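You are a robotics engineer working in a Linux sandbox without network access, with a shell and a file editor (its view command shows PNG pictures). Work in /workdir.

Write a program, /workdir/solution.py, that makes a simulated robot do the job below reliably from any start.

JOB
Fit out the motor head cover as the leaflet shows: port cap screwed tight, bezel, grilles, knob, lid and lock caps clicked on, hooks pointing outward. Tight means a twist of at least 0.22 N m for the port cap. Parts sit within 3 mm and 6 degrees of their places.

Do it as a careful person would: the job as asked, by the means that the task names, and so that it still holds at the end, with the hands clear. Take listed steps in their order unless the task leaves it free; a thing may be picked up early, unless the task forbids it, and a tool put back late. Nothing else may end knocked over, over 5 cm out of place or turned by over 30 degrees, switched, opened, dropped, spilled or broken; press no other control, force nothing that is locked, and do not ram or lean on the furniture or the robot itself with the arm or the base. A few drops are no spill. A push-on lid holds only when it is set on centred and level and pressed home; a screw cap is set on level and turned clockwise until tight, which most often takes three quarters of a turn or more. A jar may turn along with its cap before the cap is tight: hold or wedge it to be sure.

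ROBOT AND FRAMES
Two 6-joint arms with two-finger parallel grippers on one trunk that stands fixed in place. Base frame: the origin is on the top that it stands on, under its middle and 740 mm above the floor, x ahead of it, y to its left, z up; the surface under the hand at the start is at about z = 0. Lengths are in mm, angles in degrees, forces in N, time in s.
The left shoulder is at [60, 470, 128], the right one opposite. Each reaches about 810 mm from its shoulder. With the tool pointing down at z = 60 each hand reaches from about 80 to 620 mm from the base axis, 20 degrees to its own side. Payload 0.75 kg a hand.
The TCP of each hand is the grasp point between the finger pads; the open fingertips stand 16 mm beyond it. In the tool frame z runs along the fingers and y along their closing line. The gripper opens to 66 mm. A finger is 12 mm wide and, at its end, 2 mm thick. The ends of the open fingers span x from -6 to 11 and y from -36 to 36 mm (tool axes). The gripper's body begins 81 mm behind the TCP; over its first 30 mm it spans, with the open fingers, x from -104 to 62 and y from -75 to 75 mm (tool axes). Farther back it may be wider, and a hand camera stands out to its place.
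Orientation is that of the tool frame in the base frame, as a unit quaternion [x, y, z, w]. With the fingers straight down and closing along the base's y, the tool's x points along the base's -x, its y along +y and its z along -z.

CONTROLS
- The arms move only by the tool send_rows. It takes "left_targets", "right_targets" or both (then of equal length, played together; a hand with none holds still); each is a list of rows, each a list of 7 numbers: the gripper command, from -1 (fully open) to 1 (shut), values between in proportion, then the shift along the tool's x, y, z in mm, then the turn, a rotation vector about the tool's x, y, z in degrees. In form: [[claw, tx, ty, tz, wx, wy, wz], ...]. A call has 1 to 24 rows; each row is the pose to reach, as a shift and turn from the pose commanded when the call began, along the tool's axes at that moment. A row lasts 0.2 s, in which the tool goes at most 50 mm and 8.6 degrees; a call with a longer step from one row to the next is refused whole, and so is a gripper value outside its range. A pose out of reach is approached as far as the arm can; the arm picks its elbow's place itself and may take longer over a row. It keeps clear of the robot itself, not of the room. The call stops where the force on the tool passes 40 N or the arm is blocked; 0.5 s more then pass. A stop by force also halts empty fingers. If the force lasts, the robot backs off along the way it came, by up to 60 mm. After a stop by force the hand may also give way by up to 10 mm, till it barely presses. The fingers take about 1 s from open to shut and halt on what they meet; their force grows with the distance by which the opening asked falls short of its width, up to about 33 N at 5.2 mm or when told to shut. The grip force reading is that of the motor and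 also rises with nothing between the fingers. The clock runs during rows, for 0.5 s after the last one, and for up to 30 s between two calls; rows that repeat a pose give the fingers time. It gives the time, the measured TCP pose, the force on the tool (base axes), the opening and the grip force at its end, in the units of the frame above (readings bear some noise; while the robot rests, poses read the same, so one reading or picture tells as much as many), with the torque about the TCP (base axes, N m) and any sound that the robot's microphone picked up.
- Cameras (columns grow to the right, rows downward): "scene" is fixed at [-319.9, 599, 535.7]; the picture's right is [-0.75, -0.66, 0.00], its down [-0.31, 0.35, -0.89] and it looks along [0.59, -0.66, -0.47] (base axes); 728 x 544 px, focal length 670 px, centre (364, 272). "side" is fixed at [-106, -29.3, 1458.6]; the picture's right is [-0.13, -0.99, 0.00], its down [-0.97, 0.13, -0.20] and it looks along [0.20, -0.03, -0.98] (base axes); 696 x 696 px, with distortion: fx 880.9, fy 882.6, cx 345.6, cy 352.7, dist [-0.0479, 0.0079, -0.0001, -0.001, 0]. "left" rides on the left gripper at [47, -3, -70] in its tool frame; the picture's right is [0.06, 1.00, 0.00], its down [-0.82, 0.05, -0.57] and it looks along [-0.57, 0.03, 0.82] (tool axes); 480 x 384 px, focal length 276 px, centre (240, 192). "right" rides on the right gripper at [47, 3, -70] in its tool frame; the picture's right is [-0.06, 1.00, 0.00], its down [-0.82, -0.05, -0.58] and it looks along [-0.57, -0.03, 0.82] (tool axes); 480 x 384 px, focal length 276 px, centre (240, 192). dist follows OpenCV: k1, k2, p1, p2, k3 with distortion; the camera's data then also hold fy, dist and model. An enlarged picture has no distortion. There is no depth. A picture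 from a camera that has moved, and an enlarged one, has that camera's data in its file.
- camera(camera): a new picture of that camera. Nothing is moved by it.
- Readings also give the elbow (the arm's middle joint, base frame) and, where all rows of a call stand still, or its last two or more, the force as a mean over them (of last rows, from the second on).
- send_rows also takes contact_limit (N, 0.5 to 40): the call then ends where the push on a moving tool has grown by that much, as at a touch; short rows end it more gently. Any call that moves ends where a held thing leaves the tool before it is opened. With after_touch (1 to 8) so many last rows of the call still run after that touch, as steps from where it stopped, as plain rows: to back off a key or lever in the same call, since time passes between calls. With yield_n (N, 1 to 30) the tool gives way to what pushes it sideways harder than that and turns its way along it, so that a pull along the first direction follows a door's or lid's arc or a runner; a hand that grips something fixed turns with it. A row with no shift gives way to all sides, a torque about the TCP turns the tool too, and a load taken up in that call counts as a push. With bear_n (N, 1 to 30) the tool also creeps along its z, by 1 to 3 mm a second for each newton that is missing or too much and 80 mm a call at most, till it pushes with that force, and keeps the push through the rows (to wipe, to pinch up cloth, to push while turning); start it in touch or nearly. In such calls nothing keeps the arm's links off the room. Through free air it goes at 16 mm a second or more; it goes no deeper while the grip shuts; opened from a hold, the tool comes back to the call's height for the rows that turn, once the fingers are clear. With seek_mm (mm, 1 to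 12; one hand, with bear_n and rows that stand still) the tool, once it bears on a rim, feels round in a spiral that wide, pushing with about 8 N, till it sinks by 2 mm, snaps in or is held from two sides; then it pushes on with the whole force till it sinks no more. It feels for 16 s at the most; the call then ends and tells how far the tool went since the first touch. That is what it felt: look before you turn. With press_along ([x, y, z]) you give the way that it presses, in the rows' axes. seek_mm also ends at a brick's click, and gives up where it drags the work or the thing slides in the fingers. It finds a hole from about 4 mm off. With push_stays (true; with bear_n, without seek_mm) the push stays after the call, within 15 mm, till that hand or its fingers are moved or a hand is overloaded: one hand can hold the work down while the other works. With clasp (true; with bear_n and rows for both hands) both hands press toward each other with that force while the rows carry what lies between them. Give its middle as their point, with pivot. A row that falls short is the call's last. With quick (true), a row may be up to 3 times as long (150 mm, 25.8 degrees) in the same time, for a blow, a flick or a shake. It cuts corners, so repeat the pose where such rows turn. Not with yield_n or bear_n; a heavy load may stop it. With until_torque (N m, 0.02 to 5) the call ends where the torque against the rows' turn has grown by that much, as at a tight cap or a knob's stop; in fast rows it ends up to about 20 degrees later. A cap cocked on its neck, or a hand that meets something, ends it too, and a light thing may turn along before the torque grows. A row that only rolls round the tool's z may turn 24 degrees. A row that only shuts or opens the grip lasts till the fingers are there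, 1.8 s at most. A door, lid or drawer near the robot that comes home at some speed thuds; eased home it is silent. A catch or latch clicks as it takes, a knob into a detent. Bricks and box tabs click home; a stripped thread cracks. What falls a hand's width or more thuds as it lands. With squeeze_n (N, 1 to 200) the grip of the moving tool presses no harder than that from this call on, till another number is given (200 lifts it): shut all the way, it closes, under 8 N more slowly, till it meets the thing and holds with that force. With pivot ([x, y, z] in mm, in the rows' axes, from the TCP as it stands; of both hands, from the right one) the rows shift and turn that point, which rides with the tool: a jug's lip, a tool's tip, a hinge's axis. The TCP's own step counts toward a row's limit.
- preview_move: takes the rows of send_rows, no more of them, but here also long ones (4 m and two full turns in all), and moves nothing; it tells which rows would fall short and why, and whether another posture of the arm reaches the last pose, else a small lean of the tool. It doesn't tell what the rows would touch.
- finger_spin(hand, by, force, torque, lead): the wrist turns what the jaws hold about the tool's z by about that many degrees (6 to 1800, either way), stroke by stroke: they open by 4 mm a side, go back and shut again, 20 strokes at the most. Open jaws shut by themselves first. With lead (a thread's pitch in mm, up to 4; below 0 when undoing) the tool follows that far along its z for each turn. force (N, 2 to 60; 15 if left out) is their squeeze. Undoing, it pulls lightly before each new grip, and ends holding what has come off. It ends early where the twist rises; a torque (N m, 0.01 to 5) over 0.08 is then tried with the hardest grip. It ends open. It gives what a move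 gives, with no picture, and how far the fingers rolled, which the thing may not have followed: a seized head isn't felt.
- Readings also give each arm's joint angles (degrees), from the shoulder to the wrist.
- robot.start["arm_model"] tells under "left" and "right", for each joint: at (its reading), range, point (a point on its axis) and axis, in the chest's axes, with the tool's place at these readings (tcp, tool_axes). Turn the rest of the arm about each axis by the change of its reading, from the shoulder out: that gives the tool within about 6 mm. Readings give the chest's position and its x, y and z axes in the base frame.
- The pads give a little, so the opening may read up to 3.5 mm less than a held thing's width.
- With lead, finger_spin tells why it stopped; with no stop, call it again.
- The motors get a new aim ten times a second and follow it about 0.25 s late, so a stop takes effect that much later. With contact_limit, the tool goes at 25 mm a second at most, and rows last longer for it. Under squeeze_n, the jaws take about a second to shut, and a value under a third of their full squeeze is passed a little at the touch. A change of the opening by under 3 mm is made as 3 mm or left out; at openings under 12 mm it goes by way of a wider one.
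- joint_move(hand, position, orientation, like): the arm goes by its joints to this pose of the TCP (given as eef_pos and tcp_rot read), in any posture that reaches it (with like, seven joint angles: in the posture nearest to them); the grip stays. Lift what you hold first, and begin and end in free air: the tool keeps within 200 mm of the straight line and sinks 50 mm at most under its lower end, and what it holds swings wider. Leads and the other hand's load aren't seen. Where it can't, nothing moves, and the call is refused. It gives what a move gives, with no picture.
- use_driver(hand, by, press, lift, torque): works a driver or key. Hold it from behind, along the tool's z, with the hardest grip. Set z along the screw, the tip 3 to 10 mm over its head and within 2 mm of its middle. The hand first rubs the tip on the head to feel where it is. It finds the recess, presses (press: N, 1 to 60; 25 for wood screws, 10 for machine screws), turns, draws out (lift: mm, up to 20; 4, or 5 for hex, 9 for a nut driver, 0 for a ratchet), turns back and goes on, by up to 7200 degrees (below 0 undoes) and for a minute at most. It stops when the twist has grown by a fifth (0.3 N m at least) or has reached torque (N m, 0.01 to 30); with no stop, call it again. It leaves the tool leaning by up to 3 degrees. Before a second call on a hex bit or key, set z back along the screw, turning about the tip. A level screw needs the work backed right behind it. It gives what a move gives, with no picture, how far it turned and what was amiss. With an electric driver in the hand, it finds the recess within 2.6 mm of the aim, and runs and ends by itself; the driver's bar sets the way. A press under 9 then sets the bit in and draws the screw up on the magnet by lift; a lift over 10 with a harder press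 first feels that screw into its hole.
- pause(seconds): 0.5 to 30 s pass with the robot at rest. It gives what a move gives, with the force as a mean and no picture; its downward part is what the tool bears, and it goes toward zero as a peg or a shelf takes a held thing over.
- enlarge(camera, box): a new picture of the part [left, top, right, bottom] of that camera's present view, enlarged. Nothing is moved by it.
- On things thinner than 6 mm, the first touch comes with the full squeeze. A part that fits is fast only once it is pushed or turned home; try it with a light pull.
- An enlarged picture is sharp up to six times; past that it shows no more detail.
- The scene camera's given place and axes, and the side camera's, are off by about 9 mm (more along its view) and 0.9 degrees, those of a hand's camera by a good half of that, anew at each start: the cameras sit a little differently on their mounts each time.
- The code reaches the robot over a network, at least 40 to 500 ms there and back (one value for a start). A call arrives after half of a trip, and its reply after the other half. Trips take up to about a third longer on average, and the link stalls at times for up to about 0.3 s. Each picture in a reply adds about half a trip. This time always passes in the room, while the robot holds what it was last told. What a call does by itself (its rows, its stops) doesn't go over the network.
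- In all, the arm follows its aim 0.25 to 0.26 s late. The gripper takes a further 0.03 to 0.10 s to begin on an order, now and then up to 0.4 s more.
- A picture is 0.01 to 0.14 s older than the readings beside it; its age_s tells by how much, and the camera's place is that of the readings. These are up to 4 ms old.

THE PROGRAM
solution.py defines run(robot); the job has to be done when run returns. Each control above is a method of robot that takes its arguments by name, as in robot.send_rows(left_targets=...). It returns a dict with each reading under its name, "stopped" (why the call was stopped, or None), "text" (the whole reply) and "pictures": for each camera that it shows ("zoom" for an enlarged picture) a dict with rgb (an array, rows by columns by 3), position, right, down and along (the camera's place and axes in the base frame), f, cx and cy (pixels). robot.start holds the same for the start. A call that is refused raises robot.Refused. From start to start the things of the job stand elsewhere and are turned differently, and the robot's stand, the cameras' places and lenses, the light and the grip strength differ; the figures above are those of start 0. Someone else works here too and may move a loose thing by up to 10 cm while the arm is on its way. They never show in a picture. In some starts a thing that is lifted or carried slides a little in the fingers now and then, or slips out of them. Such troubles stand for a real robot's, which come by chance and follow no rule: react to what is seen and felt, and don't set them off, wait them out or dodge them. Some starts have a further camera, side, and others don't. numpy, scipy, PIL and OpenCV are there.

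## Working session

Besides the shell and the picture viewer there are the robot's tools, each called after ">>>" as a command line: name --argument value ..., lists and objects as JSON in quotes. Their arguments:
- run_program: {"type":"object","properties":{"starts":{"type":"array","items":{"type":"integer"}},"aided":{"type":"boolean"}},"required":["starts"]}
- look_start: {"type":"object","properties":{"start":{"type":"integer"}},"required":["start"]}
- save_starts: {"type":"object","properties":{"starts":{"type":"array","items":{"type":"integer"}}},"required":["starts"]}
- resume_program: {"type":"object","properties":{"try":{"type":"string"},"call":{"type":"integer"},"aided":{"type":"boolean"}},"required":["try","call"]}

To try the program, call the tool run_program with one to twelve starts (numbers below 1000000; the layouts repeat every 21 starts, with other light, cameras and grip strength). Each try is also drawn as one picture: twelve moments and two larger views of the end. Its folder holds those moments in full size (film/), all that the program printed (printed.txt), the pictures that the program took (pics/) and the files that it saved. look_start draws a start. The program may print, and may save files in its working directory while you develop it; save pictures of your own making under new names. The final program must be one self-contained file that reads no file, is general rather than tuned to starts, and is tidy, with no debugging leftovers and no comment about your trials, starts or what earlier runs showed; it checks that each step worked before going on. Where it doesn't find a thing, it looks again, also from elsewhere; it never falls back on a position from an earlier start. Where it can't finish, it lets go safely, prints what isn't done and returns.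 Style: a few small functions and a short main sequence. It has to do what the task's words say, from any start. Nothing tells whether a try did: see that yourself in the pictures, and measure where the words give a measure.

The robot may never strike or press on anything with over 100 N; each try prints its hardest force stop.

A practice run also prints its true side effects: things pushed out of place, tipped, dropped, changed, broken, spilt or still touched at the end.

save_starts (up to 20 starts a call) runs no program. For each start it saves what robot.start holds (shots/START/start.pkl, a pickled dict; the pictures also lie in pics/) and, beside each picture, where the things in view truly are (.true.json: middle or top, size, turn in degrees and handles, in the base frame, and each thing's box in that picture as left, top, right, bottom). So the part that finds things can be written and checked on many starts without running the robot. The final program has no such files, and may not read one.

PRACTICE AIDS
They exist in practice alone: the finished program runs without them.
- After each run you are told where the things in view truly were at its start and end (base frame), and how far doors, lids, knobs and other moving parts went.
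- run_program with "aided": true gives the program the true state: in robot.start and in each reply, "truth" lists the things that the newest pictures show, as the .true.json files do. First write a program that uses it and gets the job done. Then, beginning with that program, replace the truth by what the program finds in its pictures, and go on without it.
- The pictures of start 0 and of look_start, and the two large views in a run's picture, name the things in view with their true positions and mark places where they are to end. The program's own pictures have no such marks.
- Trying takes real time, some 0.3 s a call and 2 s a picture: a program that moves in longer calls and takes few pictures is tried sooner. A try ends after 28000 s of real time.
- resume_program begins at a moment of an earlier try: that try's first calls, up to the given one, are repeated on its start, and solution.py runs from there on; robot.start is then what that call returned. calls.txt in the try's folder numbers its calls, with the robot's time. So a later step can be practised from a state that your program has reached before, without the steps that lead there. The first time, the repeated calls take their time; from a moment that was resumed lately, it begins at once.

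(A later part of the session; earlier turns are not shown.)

View /workdir/pics/m.png

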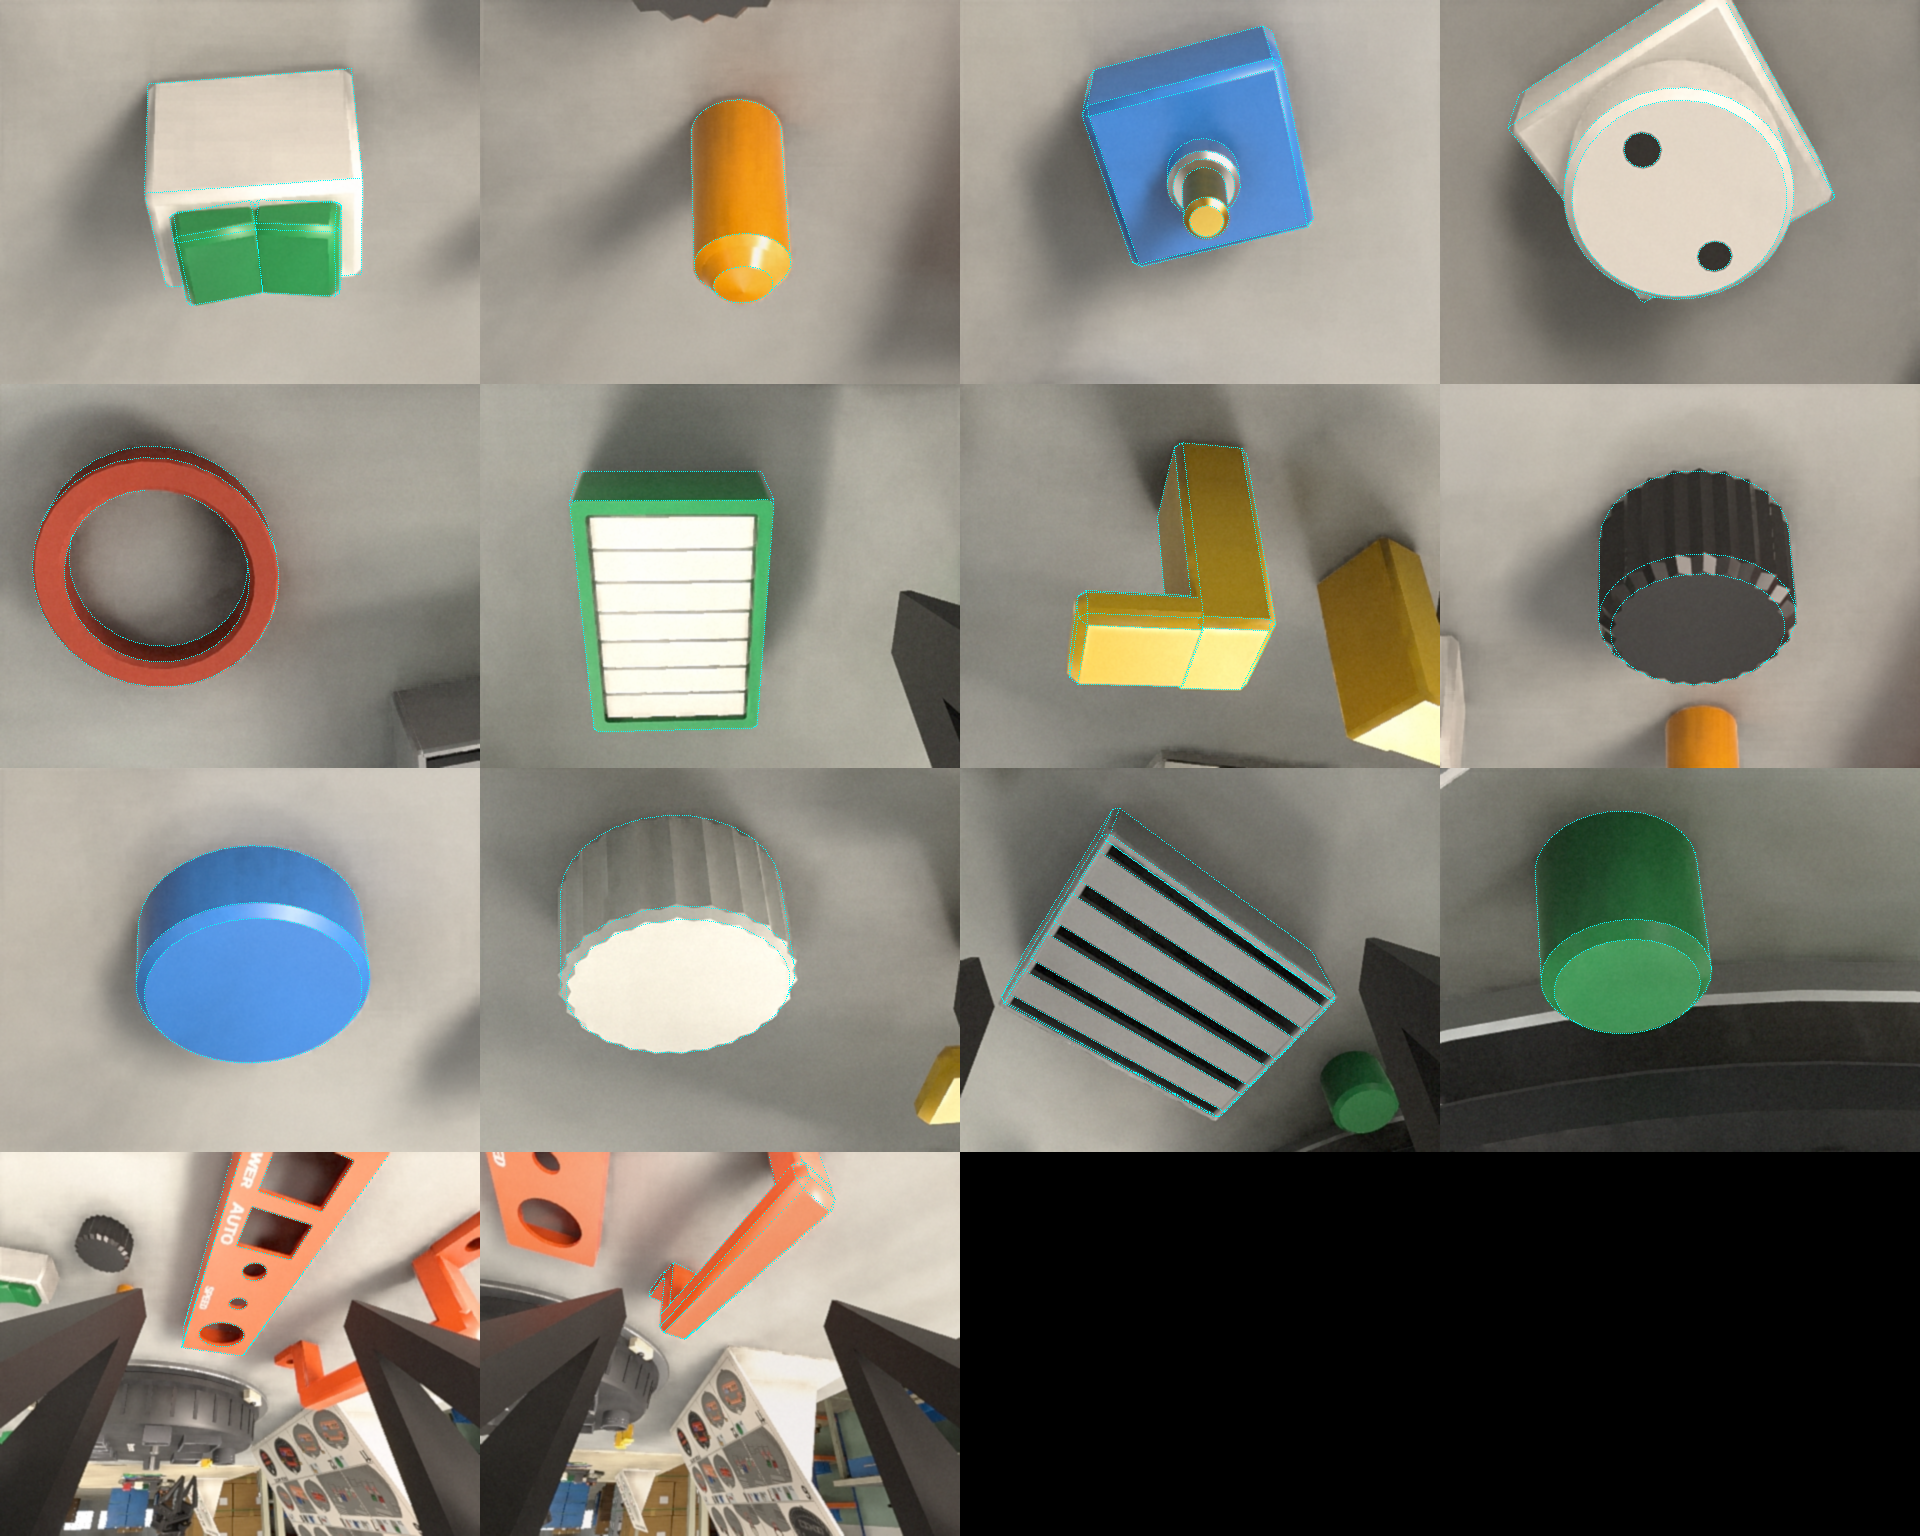

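```bash
cd /workdir && ls -la . dev src && cat dev/base0.py && cat solution.py | tail -80
```

```text
.:
total 44
drwxr-xr-x  8 agent agent 4096 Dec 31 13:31 .
drwxr-xr-x 22 root  root  4096 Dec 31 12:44 ..
drwxr-xr-x  2 agent agent 4096 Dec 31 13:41 dev
drwxr-xr-x  2 agent agent 4096 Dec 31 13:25 pics
drwxr-xr-x  9 agent agent 4096 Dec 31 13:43 runs
drwxr-xr-x 42 agent agent 4096 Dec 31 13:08 shots
-rw-r--r--  1 agent agent 4410 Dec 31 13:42 solution.py
drwxr-xr-x  2 agent agent 4096 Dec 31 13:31 src
drwxr-xr-x  3 agent agent 4096 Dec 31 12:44 start0

dev:
total 128
drwxr-xr-x 2 agent agent  4096 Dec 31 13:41 .
drwxr-xr-x 8 agent agent  4096 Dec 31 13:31 ..
-rw-r--r-- 1 agent agent  3352 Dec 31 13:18 base0.py
-rw-r--r-- 1 agent agent  3611 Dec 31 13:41 bundle.py
-rw-r--r-- 1 agent agent 76375 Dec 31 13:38 cover.pkl
-rw-r--r-- 1 agent agent  3505 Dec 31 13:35 cover.py
-rw-r--r-- 1 agent agent  1424 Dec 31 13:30 covfit.py
-rw-r--r-- 1 agent agent  1707 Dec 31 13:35 fingers.py
-rw-r--r-- 1 agent agent  2079 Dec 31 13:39 kin.py
-rw-r--r-- 1 agent agent   779 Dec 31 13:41 kin0.pkl
-rw-r--r-- 1 agent agent  2352 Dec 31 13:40 kin2.py
-rw-r--r-- 1 agent agent  5358 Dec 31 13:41 parts.py
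-rw-r--r-- 1 agent agent   558 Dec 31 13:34 util.py

src:
total 24
drwxr-xr-x 2 agent agent 4096 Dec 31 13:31 .
drwxr-xr-x 8 agent agent 4096 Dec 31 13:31 ..
-rw-r--r-- 1 agent agent 6875 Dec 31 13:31 a_geometry.py
-rw-r--r-- 1 agent agent 6672 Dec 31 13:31 c_vision.py
import numpy as np, pickle, time
from PIL import Image
from scipy.spatial.transform import Rotation as Rot
DOWN=np.diag([-1.,1,-1])
def Rz(a): return Rot.from_euler('z',a,degrees=True).as_matrix()
def Ry(a): return Rot.from_euler('y',a,degrees=True).as_matrix()
def Rx(a): return Rot.from_euler('x',a,degrees=True).as_matrix()
np.set_printoptions(precision=1,suppress=True,linewidth=200)
class Arm:
    def __init__(s,robot,h):
        s.robot,s.h=robot,h; s.take(robot.start); s.cp,s.cR=s.p.copy(),s.R.copy(); s.g=-1
    def take(s,r):
        s.r=r; s.p=np.array(r[s.h+'_eef_pos']); s.R=Rot.from_quat(r[s.h+'_tcp_rot']).as_matrix(); s.q=r[s.h+'_joint angles']
    def go(s,p,R=None,g=None,step=30,hold=0,log=True,**kw):
        p=np.array(p,float); R=s.cR if R is None else R
        if g is not None: s.g=g
        while True:
            d=s.cR.T@(p-s.cp); w=Rot.from_matrix(s.cR.T@R).as_rotvec(degrees=True)
            n=max(1,int(np.ceil(max(np.linalg.norm(d)/step,np.linalg.norm(w)/7))))
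            m=min(n,24-hold)
            rows=[[s.g,*(d*(i+1)/n),*(w*(i+1)/n)] for i in range(m)]
            rows+=[rows[-1]]*hold
            t0=time.time()
            r=s.robot.send_rows(**{s.h+'_targets':[[float(v) for v in x] for x in rows]},**kw)
            s.cp=s.cp+s.cR@(d*m/n); s.cR=s.cR@Rot.from_rotvec(w*m/n,degrees=True).as_matrix()
            s.take(r)
            if log: print(s.h,'t',r['t'],'real %.1f'%(time.time()-t0),'cmd',s.cp,'err',s.p-s.cp,Rot.from_matrix(s.R@s.cR.T).as_rotvec(degrees=True),'F',r[s.h+'_ft_force'],'op',r[s.h+'_opening'],r['stopped'])
            if m==n or r['stopped']: return r
    def shot(s,name,box=None,cam=None):
        t0=time.time()
        cam=cam or s.h
        r=s.robot.enlarge(camera=cam,box=[int(b) for b in box]) if box is not None else s.robot.camera(camera=cam)
        p=list(r['pictures'].values())[0]
        pickle.dump(dict(pic=p,p=s.p,R=s.R,q=s.q,h=s.h,cam=cam,truth=r.get('truth'),op=s.r[s.h+'_opening']),open(name+'.pkl','wb'))
        return p
def proj(p,X):
    d=np.array(X,float)-p['position']; return np.array([p['cx']+p['f']*(d@p['right'])/(d@p['along']),p['cy']+p['f']*(d@p['down'])/(d@p['along'])])
SH={'left':np.array([60,470,128.]),'right':np.array([60,-470,128.])}
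L1=np.hypot(300,60); A1=np.degrees(np.arctan2(60,300)); L2=300.; L3=199.75
def fk(h,q):
    R1=Rz(q[0]); R3=R1@Ry(q[1]+q[2]); R=R3@Rz(q[3])@Ry(q[4])@Rz(q[5])
    return SH[h]+R1@Ry(q[1])@[60,0,300]+R3[:,2]*L2+R[:,2]*L3,R
def ik(h,p,R):
    w=p-R[:,2]*L3-SH[h]; d=np.linalg.norm(w)
    if d>L1+L2-1: return None
    q1=np.degrees(np.arctan2(w[1],w[0])); e=np.arccos((d*d-L1*L1-L2*L2)/(2*L1*L2))
    up=np.degrees(np.arctan2(np.hypot(w[0],w[1]),w[2])-np.arctan2(L2*np.sin(e),L1+L2*np.cos(e)))
    q2=up-A1;q3=np.degrees(e)+A1
    M=(Rz(q1)@Ry(q2+q3)).T@R
    return np.array([q1,q2,q3,*Rot.from_matrix(M).as_euler('ZYZ',degrees=True)])
def jac(h,q):
    p,R=fk(h,q); J=np.zeros((6,6))
    for i in range(6):
        p2,R2=fk(h,q+np.eye(6)[i]*1e-3); J[:3,i]=(p2-p)*1e3; J[3:,i]=Rot.from_matrix(R2@R.T).as_rotvec(degrees=True)*1e3
    return J
def rows(A,qs,**kw):
    out=[]
    for q in qs:
        p,R=fk(A.h,q); out.append([float(v) for v in (A.g,*(A.cR.T@(p-A.cp)),*Rot.from_matrix(A.cR.T@R).as_rotvec(degrees=True))])
    r=A.robot.send_rows(**{A.h+'_targets':out},**kw); A.cp,A.cR=p,R; A.take(r); return r
import numpy as np, pickle, time
from PIL import Image
from scipy.spatial.transform import Rotation as Rot
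DOWN=np.diag([-1.,1,-1])
def Rz(a): return Rot.from_euler('z',a,degrees=True).as_matrix()
def Ry(a): return Rot.from_euler('y',a,degrees=True).as_matrix()
def Rx(a): return Rot.from_euler('x',a,degrees=True).as_matrix()
np.set_printoptions(precision=1,suppress=True,linewidth=200)
class Arm:
    def __init__(s,robot,h):
        s.robot,s.h=robot,h; s.take(robot.start); s.cp,s.cR=s.p.copy(),s.R.copy(); s.g=-1
    def take(s,r):
        s.r=r; s.p=np.array(r[s.h+'_eef_pos']); s.R=Rot.from_quat(r[s.h+'_tcp_rot']).as_matrix(); s.q=r[s.h+'_joint angles']
    def go(s,p,R=None,g=None,step=30,hold=0,log=True,**kw):
        p=np.array(p,float); R=s.cR if R is None else R
        if g is not None: s.g=g
        while True:
            d=s.cR.T@(p-s.cp); w=Rot.from_matrix(s.cR.T@R).as_rotvec(degrees=True)
            n=max(1,int(np.ceil(max(np.linalg.norm(d)/step,np.linalg.norm(w)/7))))
            m=min(n,24-hold)
            rows=[[s.g,*(d*(i+1)/n),*(w*(i+1)/n)] for i in range(m)]
            rows+=[rows[-1]]*hold
            t0=time.time()
            r=s.robot.send_rows(**{s.h+'_targets':[[float(v) for v in x] for x in rows]},**kw)
            s.cp=s.cp+s.cR@(d*m/n); s.cR=s.cR@Rot.from_rotvec(w*m/n,degrees=True).as_matrix()
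            s.take(r)
            if log: print(s.h,'t',r['t'],'real %.1f'%(time.time()-t0),'cmd',s.cp,'err',s.p-s.cp,Rot.from_matrix(s.R@s.cR.T).as_rotvec(degrees=True),'F',r[s.h+'_ft_force'],'op',r[s.h+'_opening'],r['stopped'])
            if m==n or r['stopped']: return r
    def shot(s,name,box=None,cam=None):
        t0=time.time()
        cam=cam or s.h
        r=s.robot.enlarge(camera=cam,box=[int(b) for b in box]) if box is not None else s.robot.camera(camera=cam)
        p=list(r['pictures'].values())[0]
        pickle.dump(dict(pic=p,p=s.p,R=s.R,q=s.q,h=s.h,cam=cam,truth=r.get('truth'),op=s.r[s.h+'_opening']),open(name+'.pkl','wb'))
        return p
def proj(p,X):
    d=np.array(X,float)-p['position']; return np.array([p['cx']+p['f']*(d@p['right'])/(d@p['along']),p['cy']+p['f']*(d@p['down'])/(d@p['along'])])
SH={'left':np.array([60,470,128.]),'right':np.array([60,-470,128.])}
L1=np.hypot(300,60); A1=np.degrees(np.arctan2(60,300)); L2=300.; L3=199.75
def fk(h,q):
    R1=Rz(q[0]); R3=R1@Ry(q[1]+q[2]); R=R3@Rz(q[3])@Ry(q[4])@Rz(q[5])
    return SH[h]+R1@Ry(q[1])@[60,0,300]+R3[:,2]*L2+R[:,2]*L3,R
def ik(h,p,R):
    w=p-R[:,2]*L3-SH[h]; d=np.linalg.norm(w)
    if d>L1+L2-1: return None
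    q1=np.degrees(np.arctan2(w[1],w[0])); e=np.arccos((d*d-L1*L1-L2*L2)/(2*L1*L2))
    up=np.degrees(np.arctan2(np.hypot(w[0],w[1]),w[2])-np.arctan2(L2*np.sin(e),L1+L2*np.cos(e)))
    q2=up-A1;q3=np.degrees(e)+A1
    M=(Rz(q1)@Ry(q2+q3)).T@R
    return np.array([q1,q2,q3,*Rot.from_matrix(M).as_euler('ZYZ',degrees=True)])
def jac(h,q):
    p,R=fk(h,q); J=np.zeros((6,6))
    for i in range(6):
        p2,R2=fk(h,q+np.eye(6)[i]*1e-3); J[:3,i]=(p2-p)*1e3; J[3:,i]=Rot.from_matrix(R2@R.T).as_rotvec(degrees=True)*1e3
    return J
def rows(A,qs,**kw):
    out=[]
    for q in qs:
        p,R=fk(A.h,q); out.append([float(v) for v in (A.g,*(A.cR.T@(p-A.cp)),*Rot.from_matrix(A.cR.T@R).as_rotvec(degrees=True))])
    r=A.robot.send_rows(**{A.h+'_targets':out},**kw); A.cp,A.cR=p,R; A.take(r); return r
def run(robot):
    L,R=Arm(robot,'left'),Arm(robot,'right'); log=[]; rng=np.random.default_rng(0)
    def jm(A,p,Rt):
        r=robot.joint_move(hand=A.h,position=p,orientation=[float(v) for v in Rot.from_matrix(Rt).as_quat()]); A.take(r); A.cp,A.cR=np.array(p,float),Rt
    jm(L,[300,420,200],DOWN); jm(R,[260,-70,160],Rz(80)@Ry(-15)@DOWN)
    q0=ik('right',R.cp,R.cR); t0=time.time()
    def do(tag,qs):
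        r=rows(R,qs); log.append((tag,np.array(qs)-q0,ik('right',R.p,R.R)-q0,r.get('right_mean force',r['right_ft_force']),r['right_moment'],r['t']))
    for i in range(40): do('step',[q0+rng.normal(size=6)*1.0])
    for i in range(20):
        q=q0+rng.normal(size=6)*1.0; a=np.array([1,1,.5,0,0,0])
        do('dith',[q+a*k for k in (1.2,-1,.8,-.7,.6,-.5,.4,0)])
    last=q
    for i in range(30):
        q=q0+rng.normal(size=6)*1.0
        do('ramp',[last+(q-last)*k/5 for k in range(1,6)]); last=q
        if i<10: do('zero',[q]); do('tiny',[q+1e-3,q]); do('tiny2',[q+.05,q])
    pickle.dump((q0,log),open('jid.pkl','wb')); print(t0,time.time())
```

```bash
cd /workdir && cat src/a_geometry.py src/c_vision.py
```

```text
"""Fits out the motor head cover with two soft arms, guided by their hand cameras.

Poses are 4 x 4 matrices, lengths mm, angles degrees.  The cover's frame lies in the middle of its deck, with x toward
the port; a part's frame lies in the middle of its foot, with the cover's axes when it is fitted.
"""
import itertools
from dataclasses import dataclass, field

import cv2
import numpy as np
from scipy.optimize import least_squares
from scipy.spatial import ConvexHull
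from scipy.spatial.transform import Rotation

norm = np.linalg.norm


# ---------------------------------------------------------------- poses

def shift(x=0., y=0., z=0.):
    pose = np.eye(4)
    pose[:3, 3] = x, y, z
    return pose


def turn(axis, angle):
    i, j = {'x': (1, 2), 'y': (2, 0), 'z': (0, 1)}[axis]
    c, s = np.cos(np.radians(angle)), np.sin(np.radians(angle))
    pose = np.eye(4)
    pose[i, i], pose[i, j], pose[j, i], pose[j, j] = c, -s, s, c
    return pose


def inv(pose):
    out = np.eye(4)
    out[:3, :3] = pose[:3, :3].T
    out[:3, 3] = -pose[:3, 3] @ pose[:3, :3]
    return out


def to_pose(vector):
    """The pose of a shift and a rotation vector."""
    pose = shift(*vector[:3])
    pose[:3, :3] = cv2.Rodrigues(np.radians(np.asarray(vector[3:], float)))[0]
    return pose


def to_vector(pose):
    return np.r_[pose[:3, 3], Rotation.from_matrix(pose[:3, :3]).as_rotvec(degrees=True)]


def apply(pose, points):
    return np.asarray(points, float) @ pose[:3, :3].T + pose[:3, 3]


def yaw_of(pose):
    return np.degrees(np.arctan2(pose[1, 0] - pose[0, 1], pose[0, 0] + pose[1, 1]))


def tilt_of(pose):
    return np.degrees(np.arccos(np.clip(pose[2, 2], -1, 1)))


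def wrap(angle, period=360.):
    return (angle + period / 2) % period - period / 2


def doubt(sigmas, frame=np.eye(4)):
    """Columns of likely small motions, from their sizes along and about the axes of a frame."""
    axes, origin = frame[:3, :3], frame[:3, 3]
    swing = np.radians(np.cross(origin, axes.T).T)
    return np.block([[axes, swing], [np.zeros((3, 3)), axes]]) * np.asarray(sigmas, float)


# ---------------------------------------------------------------- shapes

def rect(dx, dy, z, x=0., y=0.):
    return np.array([[x + i * dx / 2, y + j * dy / 2, z] for i, j in ((1, 1), (-1, 1), (-1, -1), (1, -1))])


def circle(r, z, x=0., y=0., n=32):
    a = np.arange(n) * 2 * np.pi / n
    r = r * (1 + (np.pi / n) ** 2 / 3)
    return np.c_[x + r * np.cos(a), y + r * np.sin(a), np.full(n, float(z))]


def box(dx, dy, z0, z1, bevel=0., x=0., y=0.):
    b = 2 * bevel
    levels = [(dx - b, dy - b, z0), (dx - b, dy - b, z1)]
    if bevel:
        levels += [(dx - i, dy - b + i, z) for i in (0, b) for z in (z0 + bevel, z1 - bevel)]
    return np.vstack([rect(*level, x, y) for level in levels])


def lathe(*profile, x=0., y=0., n=32):
    return np.vstack([circle(r, z, x, y, n) for r, z in profile])


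def planes_of(corners):
    return np.unique(ConvexHull(corners).equations.round(5), axis=0).astype('f4')


def crossing(planes, points, eye):
    """Where the rays from the points (0) to the eye (1) enter and leave a convex body."""
    start = points @ planes[:, :3].T + planes[:, 3]
    rate = planes[:, :3] @ eye + planes[:, 3] - start
    at = -start / np.where(np.abs(rate) < 1e-6, 1e-6, rate)
    return np.where(rate <= -1e-6, at, -9).max(1), np.where(rate > -1e-6, at, 9).min(1)


class Shape:
    """A body as a camera sees it: convex solids with holes that hide things, and edges to look for."""
    UP = np.array([0., 0., 1.])

    def __init__(self):
        self.solids, self.corners, self.edges = [], np.zeros((0, 3)), np.zeros((0, 14))

    def add_edges(self, a, b, left, right, smooth=0., width=0.):
        columns = np.broadcast_arrays(a, b, left, right)
        self.edges = np.vstack([self.edges, np.c_[np.hstack(columns), smooth + 0 * a[:, 0], width + 0 * a[:, 0]]])
        return self

    def solid(self, corners, drawn=True):
        centre = (corners.min(0) + corners.max(0)) / 2
        self.solids.append((planes_of(corners), [], centre, norm(corners - centre, axis=1).max()))
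        self.corners = np.vstack([self.corners, corners])
        if not drawn:
            return self
        hull = ConvexHull(corners)
        face, side = np.nonzero(hull.neighbors > np.arange(len(hull.simplices))[:, None])
        left, right = hull.equations[face, :3], hull.equations[hull.neighbors[face, side], :3]
        a, b = (corners[hull.simplices[face, (side + k) % 3]] for k in (1, 2))
        flat = (left * right).sum(1)
        real = flat < 0.9999
        return self.add_edges(a[real], b[real], left[real], right[real], flat[real] > 0.92)

    def hole(self, rim, depth):
        """Cuts a hole down into the last solid."""
        self.solids[-1][1].append(planes_of(np.vstack([rim + self.UP, rim - self.UP * depth])))
        return self.line(rim)

    def line(self, loop, width=0.):
        """A closed line seen from above: a step in colour or, with a width, a bright rim."""
        return self.add_edges(loop, np.roll(loop, -1, 0), self.UP, self.UP, width=width)

    def hides(self, points, eye, margin=-0.1):
        points, eye = points.astype('f4'), eye.astype('f4')
        hidden = np.zeros(len(points), bool)
        rays = (eye - points) / norm(eye - points, axis=1)[:, None]
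        grow = np.float32([0, 0, 0, margin])
        for planes, holes, centre, radius in self.solids:
            along = rays @ (centre - eye)
            near = np.nonzero((norm(centre - eye) ** 2 - along ** 2 < (radius + margin + 1) ** 2) & ~hidden)[0]
            if len(near):
                enter, leave = crossing(planes - grow, points[near], eye)
                enter, leave = np.maximum(enter, 0), np.minimum(leave, 1)
                hit = leave > enter
                for hole in holes:
                    first, last = crossing(hole + grow, points[near], eye)
                    hit &= (first > enter) | (last < leave)
                hidden[near] = hit
        return hidden

    def outline(self, eye, spacing):
        """Points on the edges seen from the eye, an angle apart, with the edges' directions and widths."""
        a, b, left, right = (self.edges[:, k:k + 3] for k in (0, 3, 6, 9))
        view = eye - (a + b) / 2
        front, other = (left * view).sum(1) > 0, (right * view).sum(1) > 0
        shown = np.where(self.edges[:, 12] > 0, front ^ other, front | other)
        length = shown * norm(np.cross(b - a, view), axis=1) / (view * view).sum(1)
        ends = np.cumsum(length)
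        marks = np.arange(spacing / 2, ends[-1], spacing)
        k = np.searchsorted(ends, marks)
        points = b[k] + (a - b)[k] * ((ends[k] - marks) / length[k])[:, None]
        seen = ~self.hides(points, eye)
        k = k[seen]
        return points[seen], (b - a)[k] / norm((b - a)[k], axis=1)[:, None], self.edges[k, 13]


# ---------------------------------------------------------------- fitting shapes to pictures

class Picture:
    def __init__(self, data):
        self.f, self.centre = data['f'], np.array([data['cx'], data['cy']]) - 0.5
        self.pose = shift(*data['position'])
        self.pose[:3, :3] = Rotation.from_matrix(np.c_[data['right'], data['down'], data['along']]).as_matrix()
        self.rgb = cv2.GaussianBlur(np.asarray(data['rgb'], 'f4'), (0, 0), 0.7)
        self.tone = 100 * np.log(self.rgb + 40)
        self.size = np.array(self.rgb.shape[1::-1])

    def project(self, points):
        """Pixels of points given in the camera's frame."""
        return self.centre + self.f * points[..., :2] / np.maximum(points[..., 2:], 1.)

    def shows(self, pixels, border=3):
        return ((pixels > border) & (pixels < self.size - 1 - border)).all(-1)

    def edges_near(self, pixels, normals, widths, reach, keep=6):
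        """Offsets and strengths (0 to 1) of the clearest steps or bright rims across each pixel."""
        steps = np.arange(-reach - 8, reach + 9, dtype=float)
        line = pixels[:, None] + steps[:, None] * normals[:, None]
        aside = 1.5 * normals[:, None, ::-1] * [1, -1]
        before, middle, after = (sample(self.tone, line + k * aside) for k in (-1, 0, 1))
        slope = np.gradient((before + middle + after) / 3, axis=1)
        signal = np.sqrt(3 * slope.var(2) + slope.mean(2) ** 2)
        skew = np.sqrt(((after - before) ** 2).mean(2)) / 3
        rims = np.nonzero(widths > 0)[0]
        if len(rims):
            rise = np.ascontiguousarray(slope[rims].mean(2))
            grid = np.stack(np.meshgrid(np.arange(len(steps)), np.arange(len(rims))), -1)
            half = np.clip(widths[rims] / 2, 1.2, 7)[:, None, None] * [1, 0]
            signal[rims] = np.sqrt(sample(rise, grid - half).clip(0) * (-sample(rise, grid + half)).clip(0))
        low, peak, high = signal[:, 7:-9], signal[:, 8:-8], signal[:, 9:-7]
        clear = (peak - 1.5 * skew[:, 8:-8] - 0.3).clip(0) * ((peak > low) & (peak >= high))
        offsets = steps[8:-8] + ((high - low) / (2 * np.maximum(2 * peak - low - high, 1e-6))).clip(-.5, .5)
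        best = np.argsort(-clear, axis=1)[:, :keep]
        clear = np.take_along_axis(clear, best, 1)
        return np.take_along_axis(offsets, best, 1).astype('f4'), (clear / (clear + 2.5)).astype('f4')


def sample(image, pixels):
    return cv2.remap(image, np.asarray(pixels, 'f4'), None, cv2.INTER_LINEAR, borderMode=cv2.BORDER_REPLICATE)


def in_view(picture, points, blockers):
    """Which points of the camera's frame lie in the picture and behind none of the (shape, pose, margin) blockers."""
    seen = picture.shows(picture.project(points)) & (points[:, 2] > 15)
    for shape, pose, margin in blockers:
        back = inv(pose)
        seen[seen] = ~shape.hides(apply(back, points[seen]), back[:3, 3], margin)
    return seen


def trace(picture, shape, pose, blockers, most=500):
    """A shape's visible edge points: pixels, normals, widths, and how they move across with a motion of the shape."""
    points, along, widths = shape.outline(inv(pose)[:3, 3], 2.5 / picture.f)
    seen = np.nonzero(picture.shows(picture.project(apply(pose, points))))[0]
    seen = seen[::len(seen) // (2 * most) + 1]
    seen = seen[in_view(picture, apply(pose, points[seen]), blockers)]
    seen = seen[np.linspace(0, len(seen) - 1, min(most, len(seen))).astype(int)]
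    points, spots = points[seen], apply(pose, points[seen])
    across = np.cross(spots, along[seen] @ pose[:3, :3].T)
    across /= np.maximum(norm(across[:, :2], axis=1), 1e-9)[:, None]
    pull = across @ pose[:3, :3] * (picture.f / spots[:, 2:])
    slopes = np.c_[pull, np.radians(np.cross(points, pull))]
    return picture.project(spots), across[:, :2], widths[seen] * norm(pull, axis=1), slopes


@dataclass
class Fit:
    pose: np.ndarray
    score: float = 0.       # the share of the visible edges that the picture bears out
    count: int = 0          # how many edge points were visible
    spread: np.ndarray = field(default_factory=lambda: 1e4 * np.eye(6))


def match(slopes, offsets, strengths, guesses, origin, blurs):
    """Slides each guess toward the edges near it; gives the best one, its score and its information matrix."""
    slopes, unit = slopes.astype('f4'), np.eye(slopes.shape[1])
    worth = min(1., 60 / len(slopes))
    for blur in blurs:
        gaps = offsets - (guesses.astype('f4') @ slopes.T)[..., None]
        belief = strengths * np.exp(gaps * gaps * np.float32(-0.5 / blur ** 2))
        total = belief.sum(2) + 1e-9
        weight = total / (total + 0.25) * (worth / (0.6 * blur) ** 2)
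        information = (slopes.T * weight[:, None]) @ slopes + unit
        push = (weight * (belief * gaps).sum(2) / total) @ slopes - (guesses + origin)
        guesses = guesses + np.linalg.solve(information, push[..., None])[..., 0]
    scores = belief.max(2).mean(1)
    best = np.argmax(scores - 0.003 * ((guesses + origin) ** 2).sum(1))
    return guesses[best], float(scores[best]), information[best]


def fit(picture, shape, pose, motions, blockers=(), tries=40):
    """Refines a shape's pose in the camera's frame; motions (see doubt) tell how far it may be off."""
    found, moved = Fit(pose), np.zeros(motions.shape[1])
    for stage in range(3):
        pixels, normals, widths, slopes = trace(picture, shape, found.pose, blockers, (160, 260, 500)[stage])
        if len(pixels) < 12:
            return Fit(pose)
        slopes = slopes @ motions
        scatter = np.sqrt((slopes ** 2).sum(1).mean()) + 1e-6
        wide = (min(scatter, 18.), min(scatter, 2.5), 0.)[stage]
        guesses = np.random.default_rng(stage).normal(size=((tries, tries // 2 + 1, 1)[stage], len(moved)))
        if stage == 1:
            guesses = guesses @ np.linalg.cholesky(np.linalg.inv(information)).T
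        guesses *= wide / (np.sqrt(((guesses @ slopes.T) ** 2).mean()) + 1e-9)
        guesses[0] = 0
        blurs = np.geomspace(*((max(wide / 2, 1.5), 1.2, 10), (1.3, 0.8, 6), (0.9, 0.7, 6))[stage])
        offsets, strengths = picture.edges_near(pixels, normals, widths, int(2.5 * wide) + 4, (6, 4, 3)[stage])
        step, score, information = match(slopes, offsets, strengths, guesses, moved, blurs)
        moved = moved + step
        found = Fit(found.pose @ screw(motions @ step), score, len(pixels),
                    motions @ np.linalg.solve(information, motions.T))
    return found


def screw(motion):
    """The pose that a steady motion (shift and turn at once) leads to."""
    pose = to_pose(motion)
    pose[:3, 3] = to_pose(motion / 2)[:3, :3] @ motion[:3]
    return pose
```

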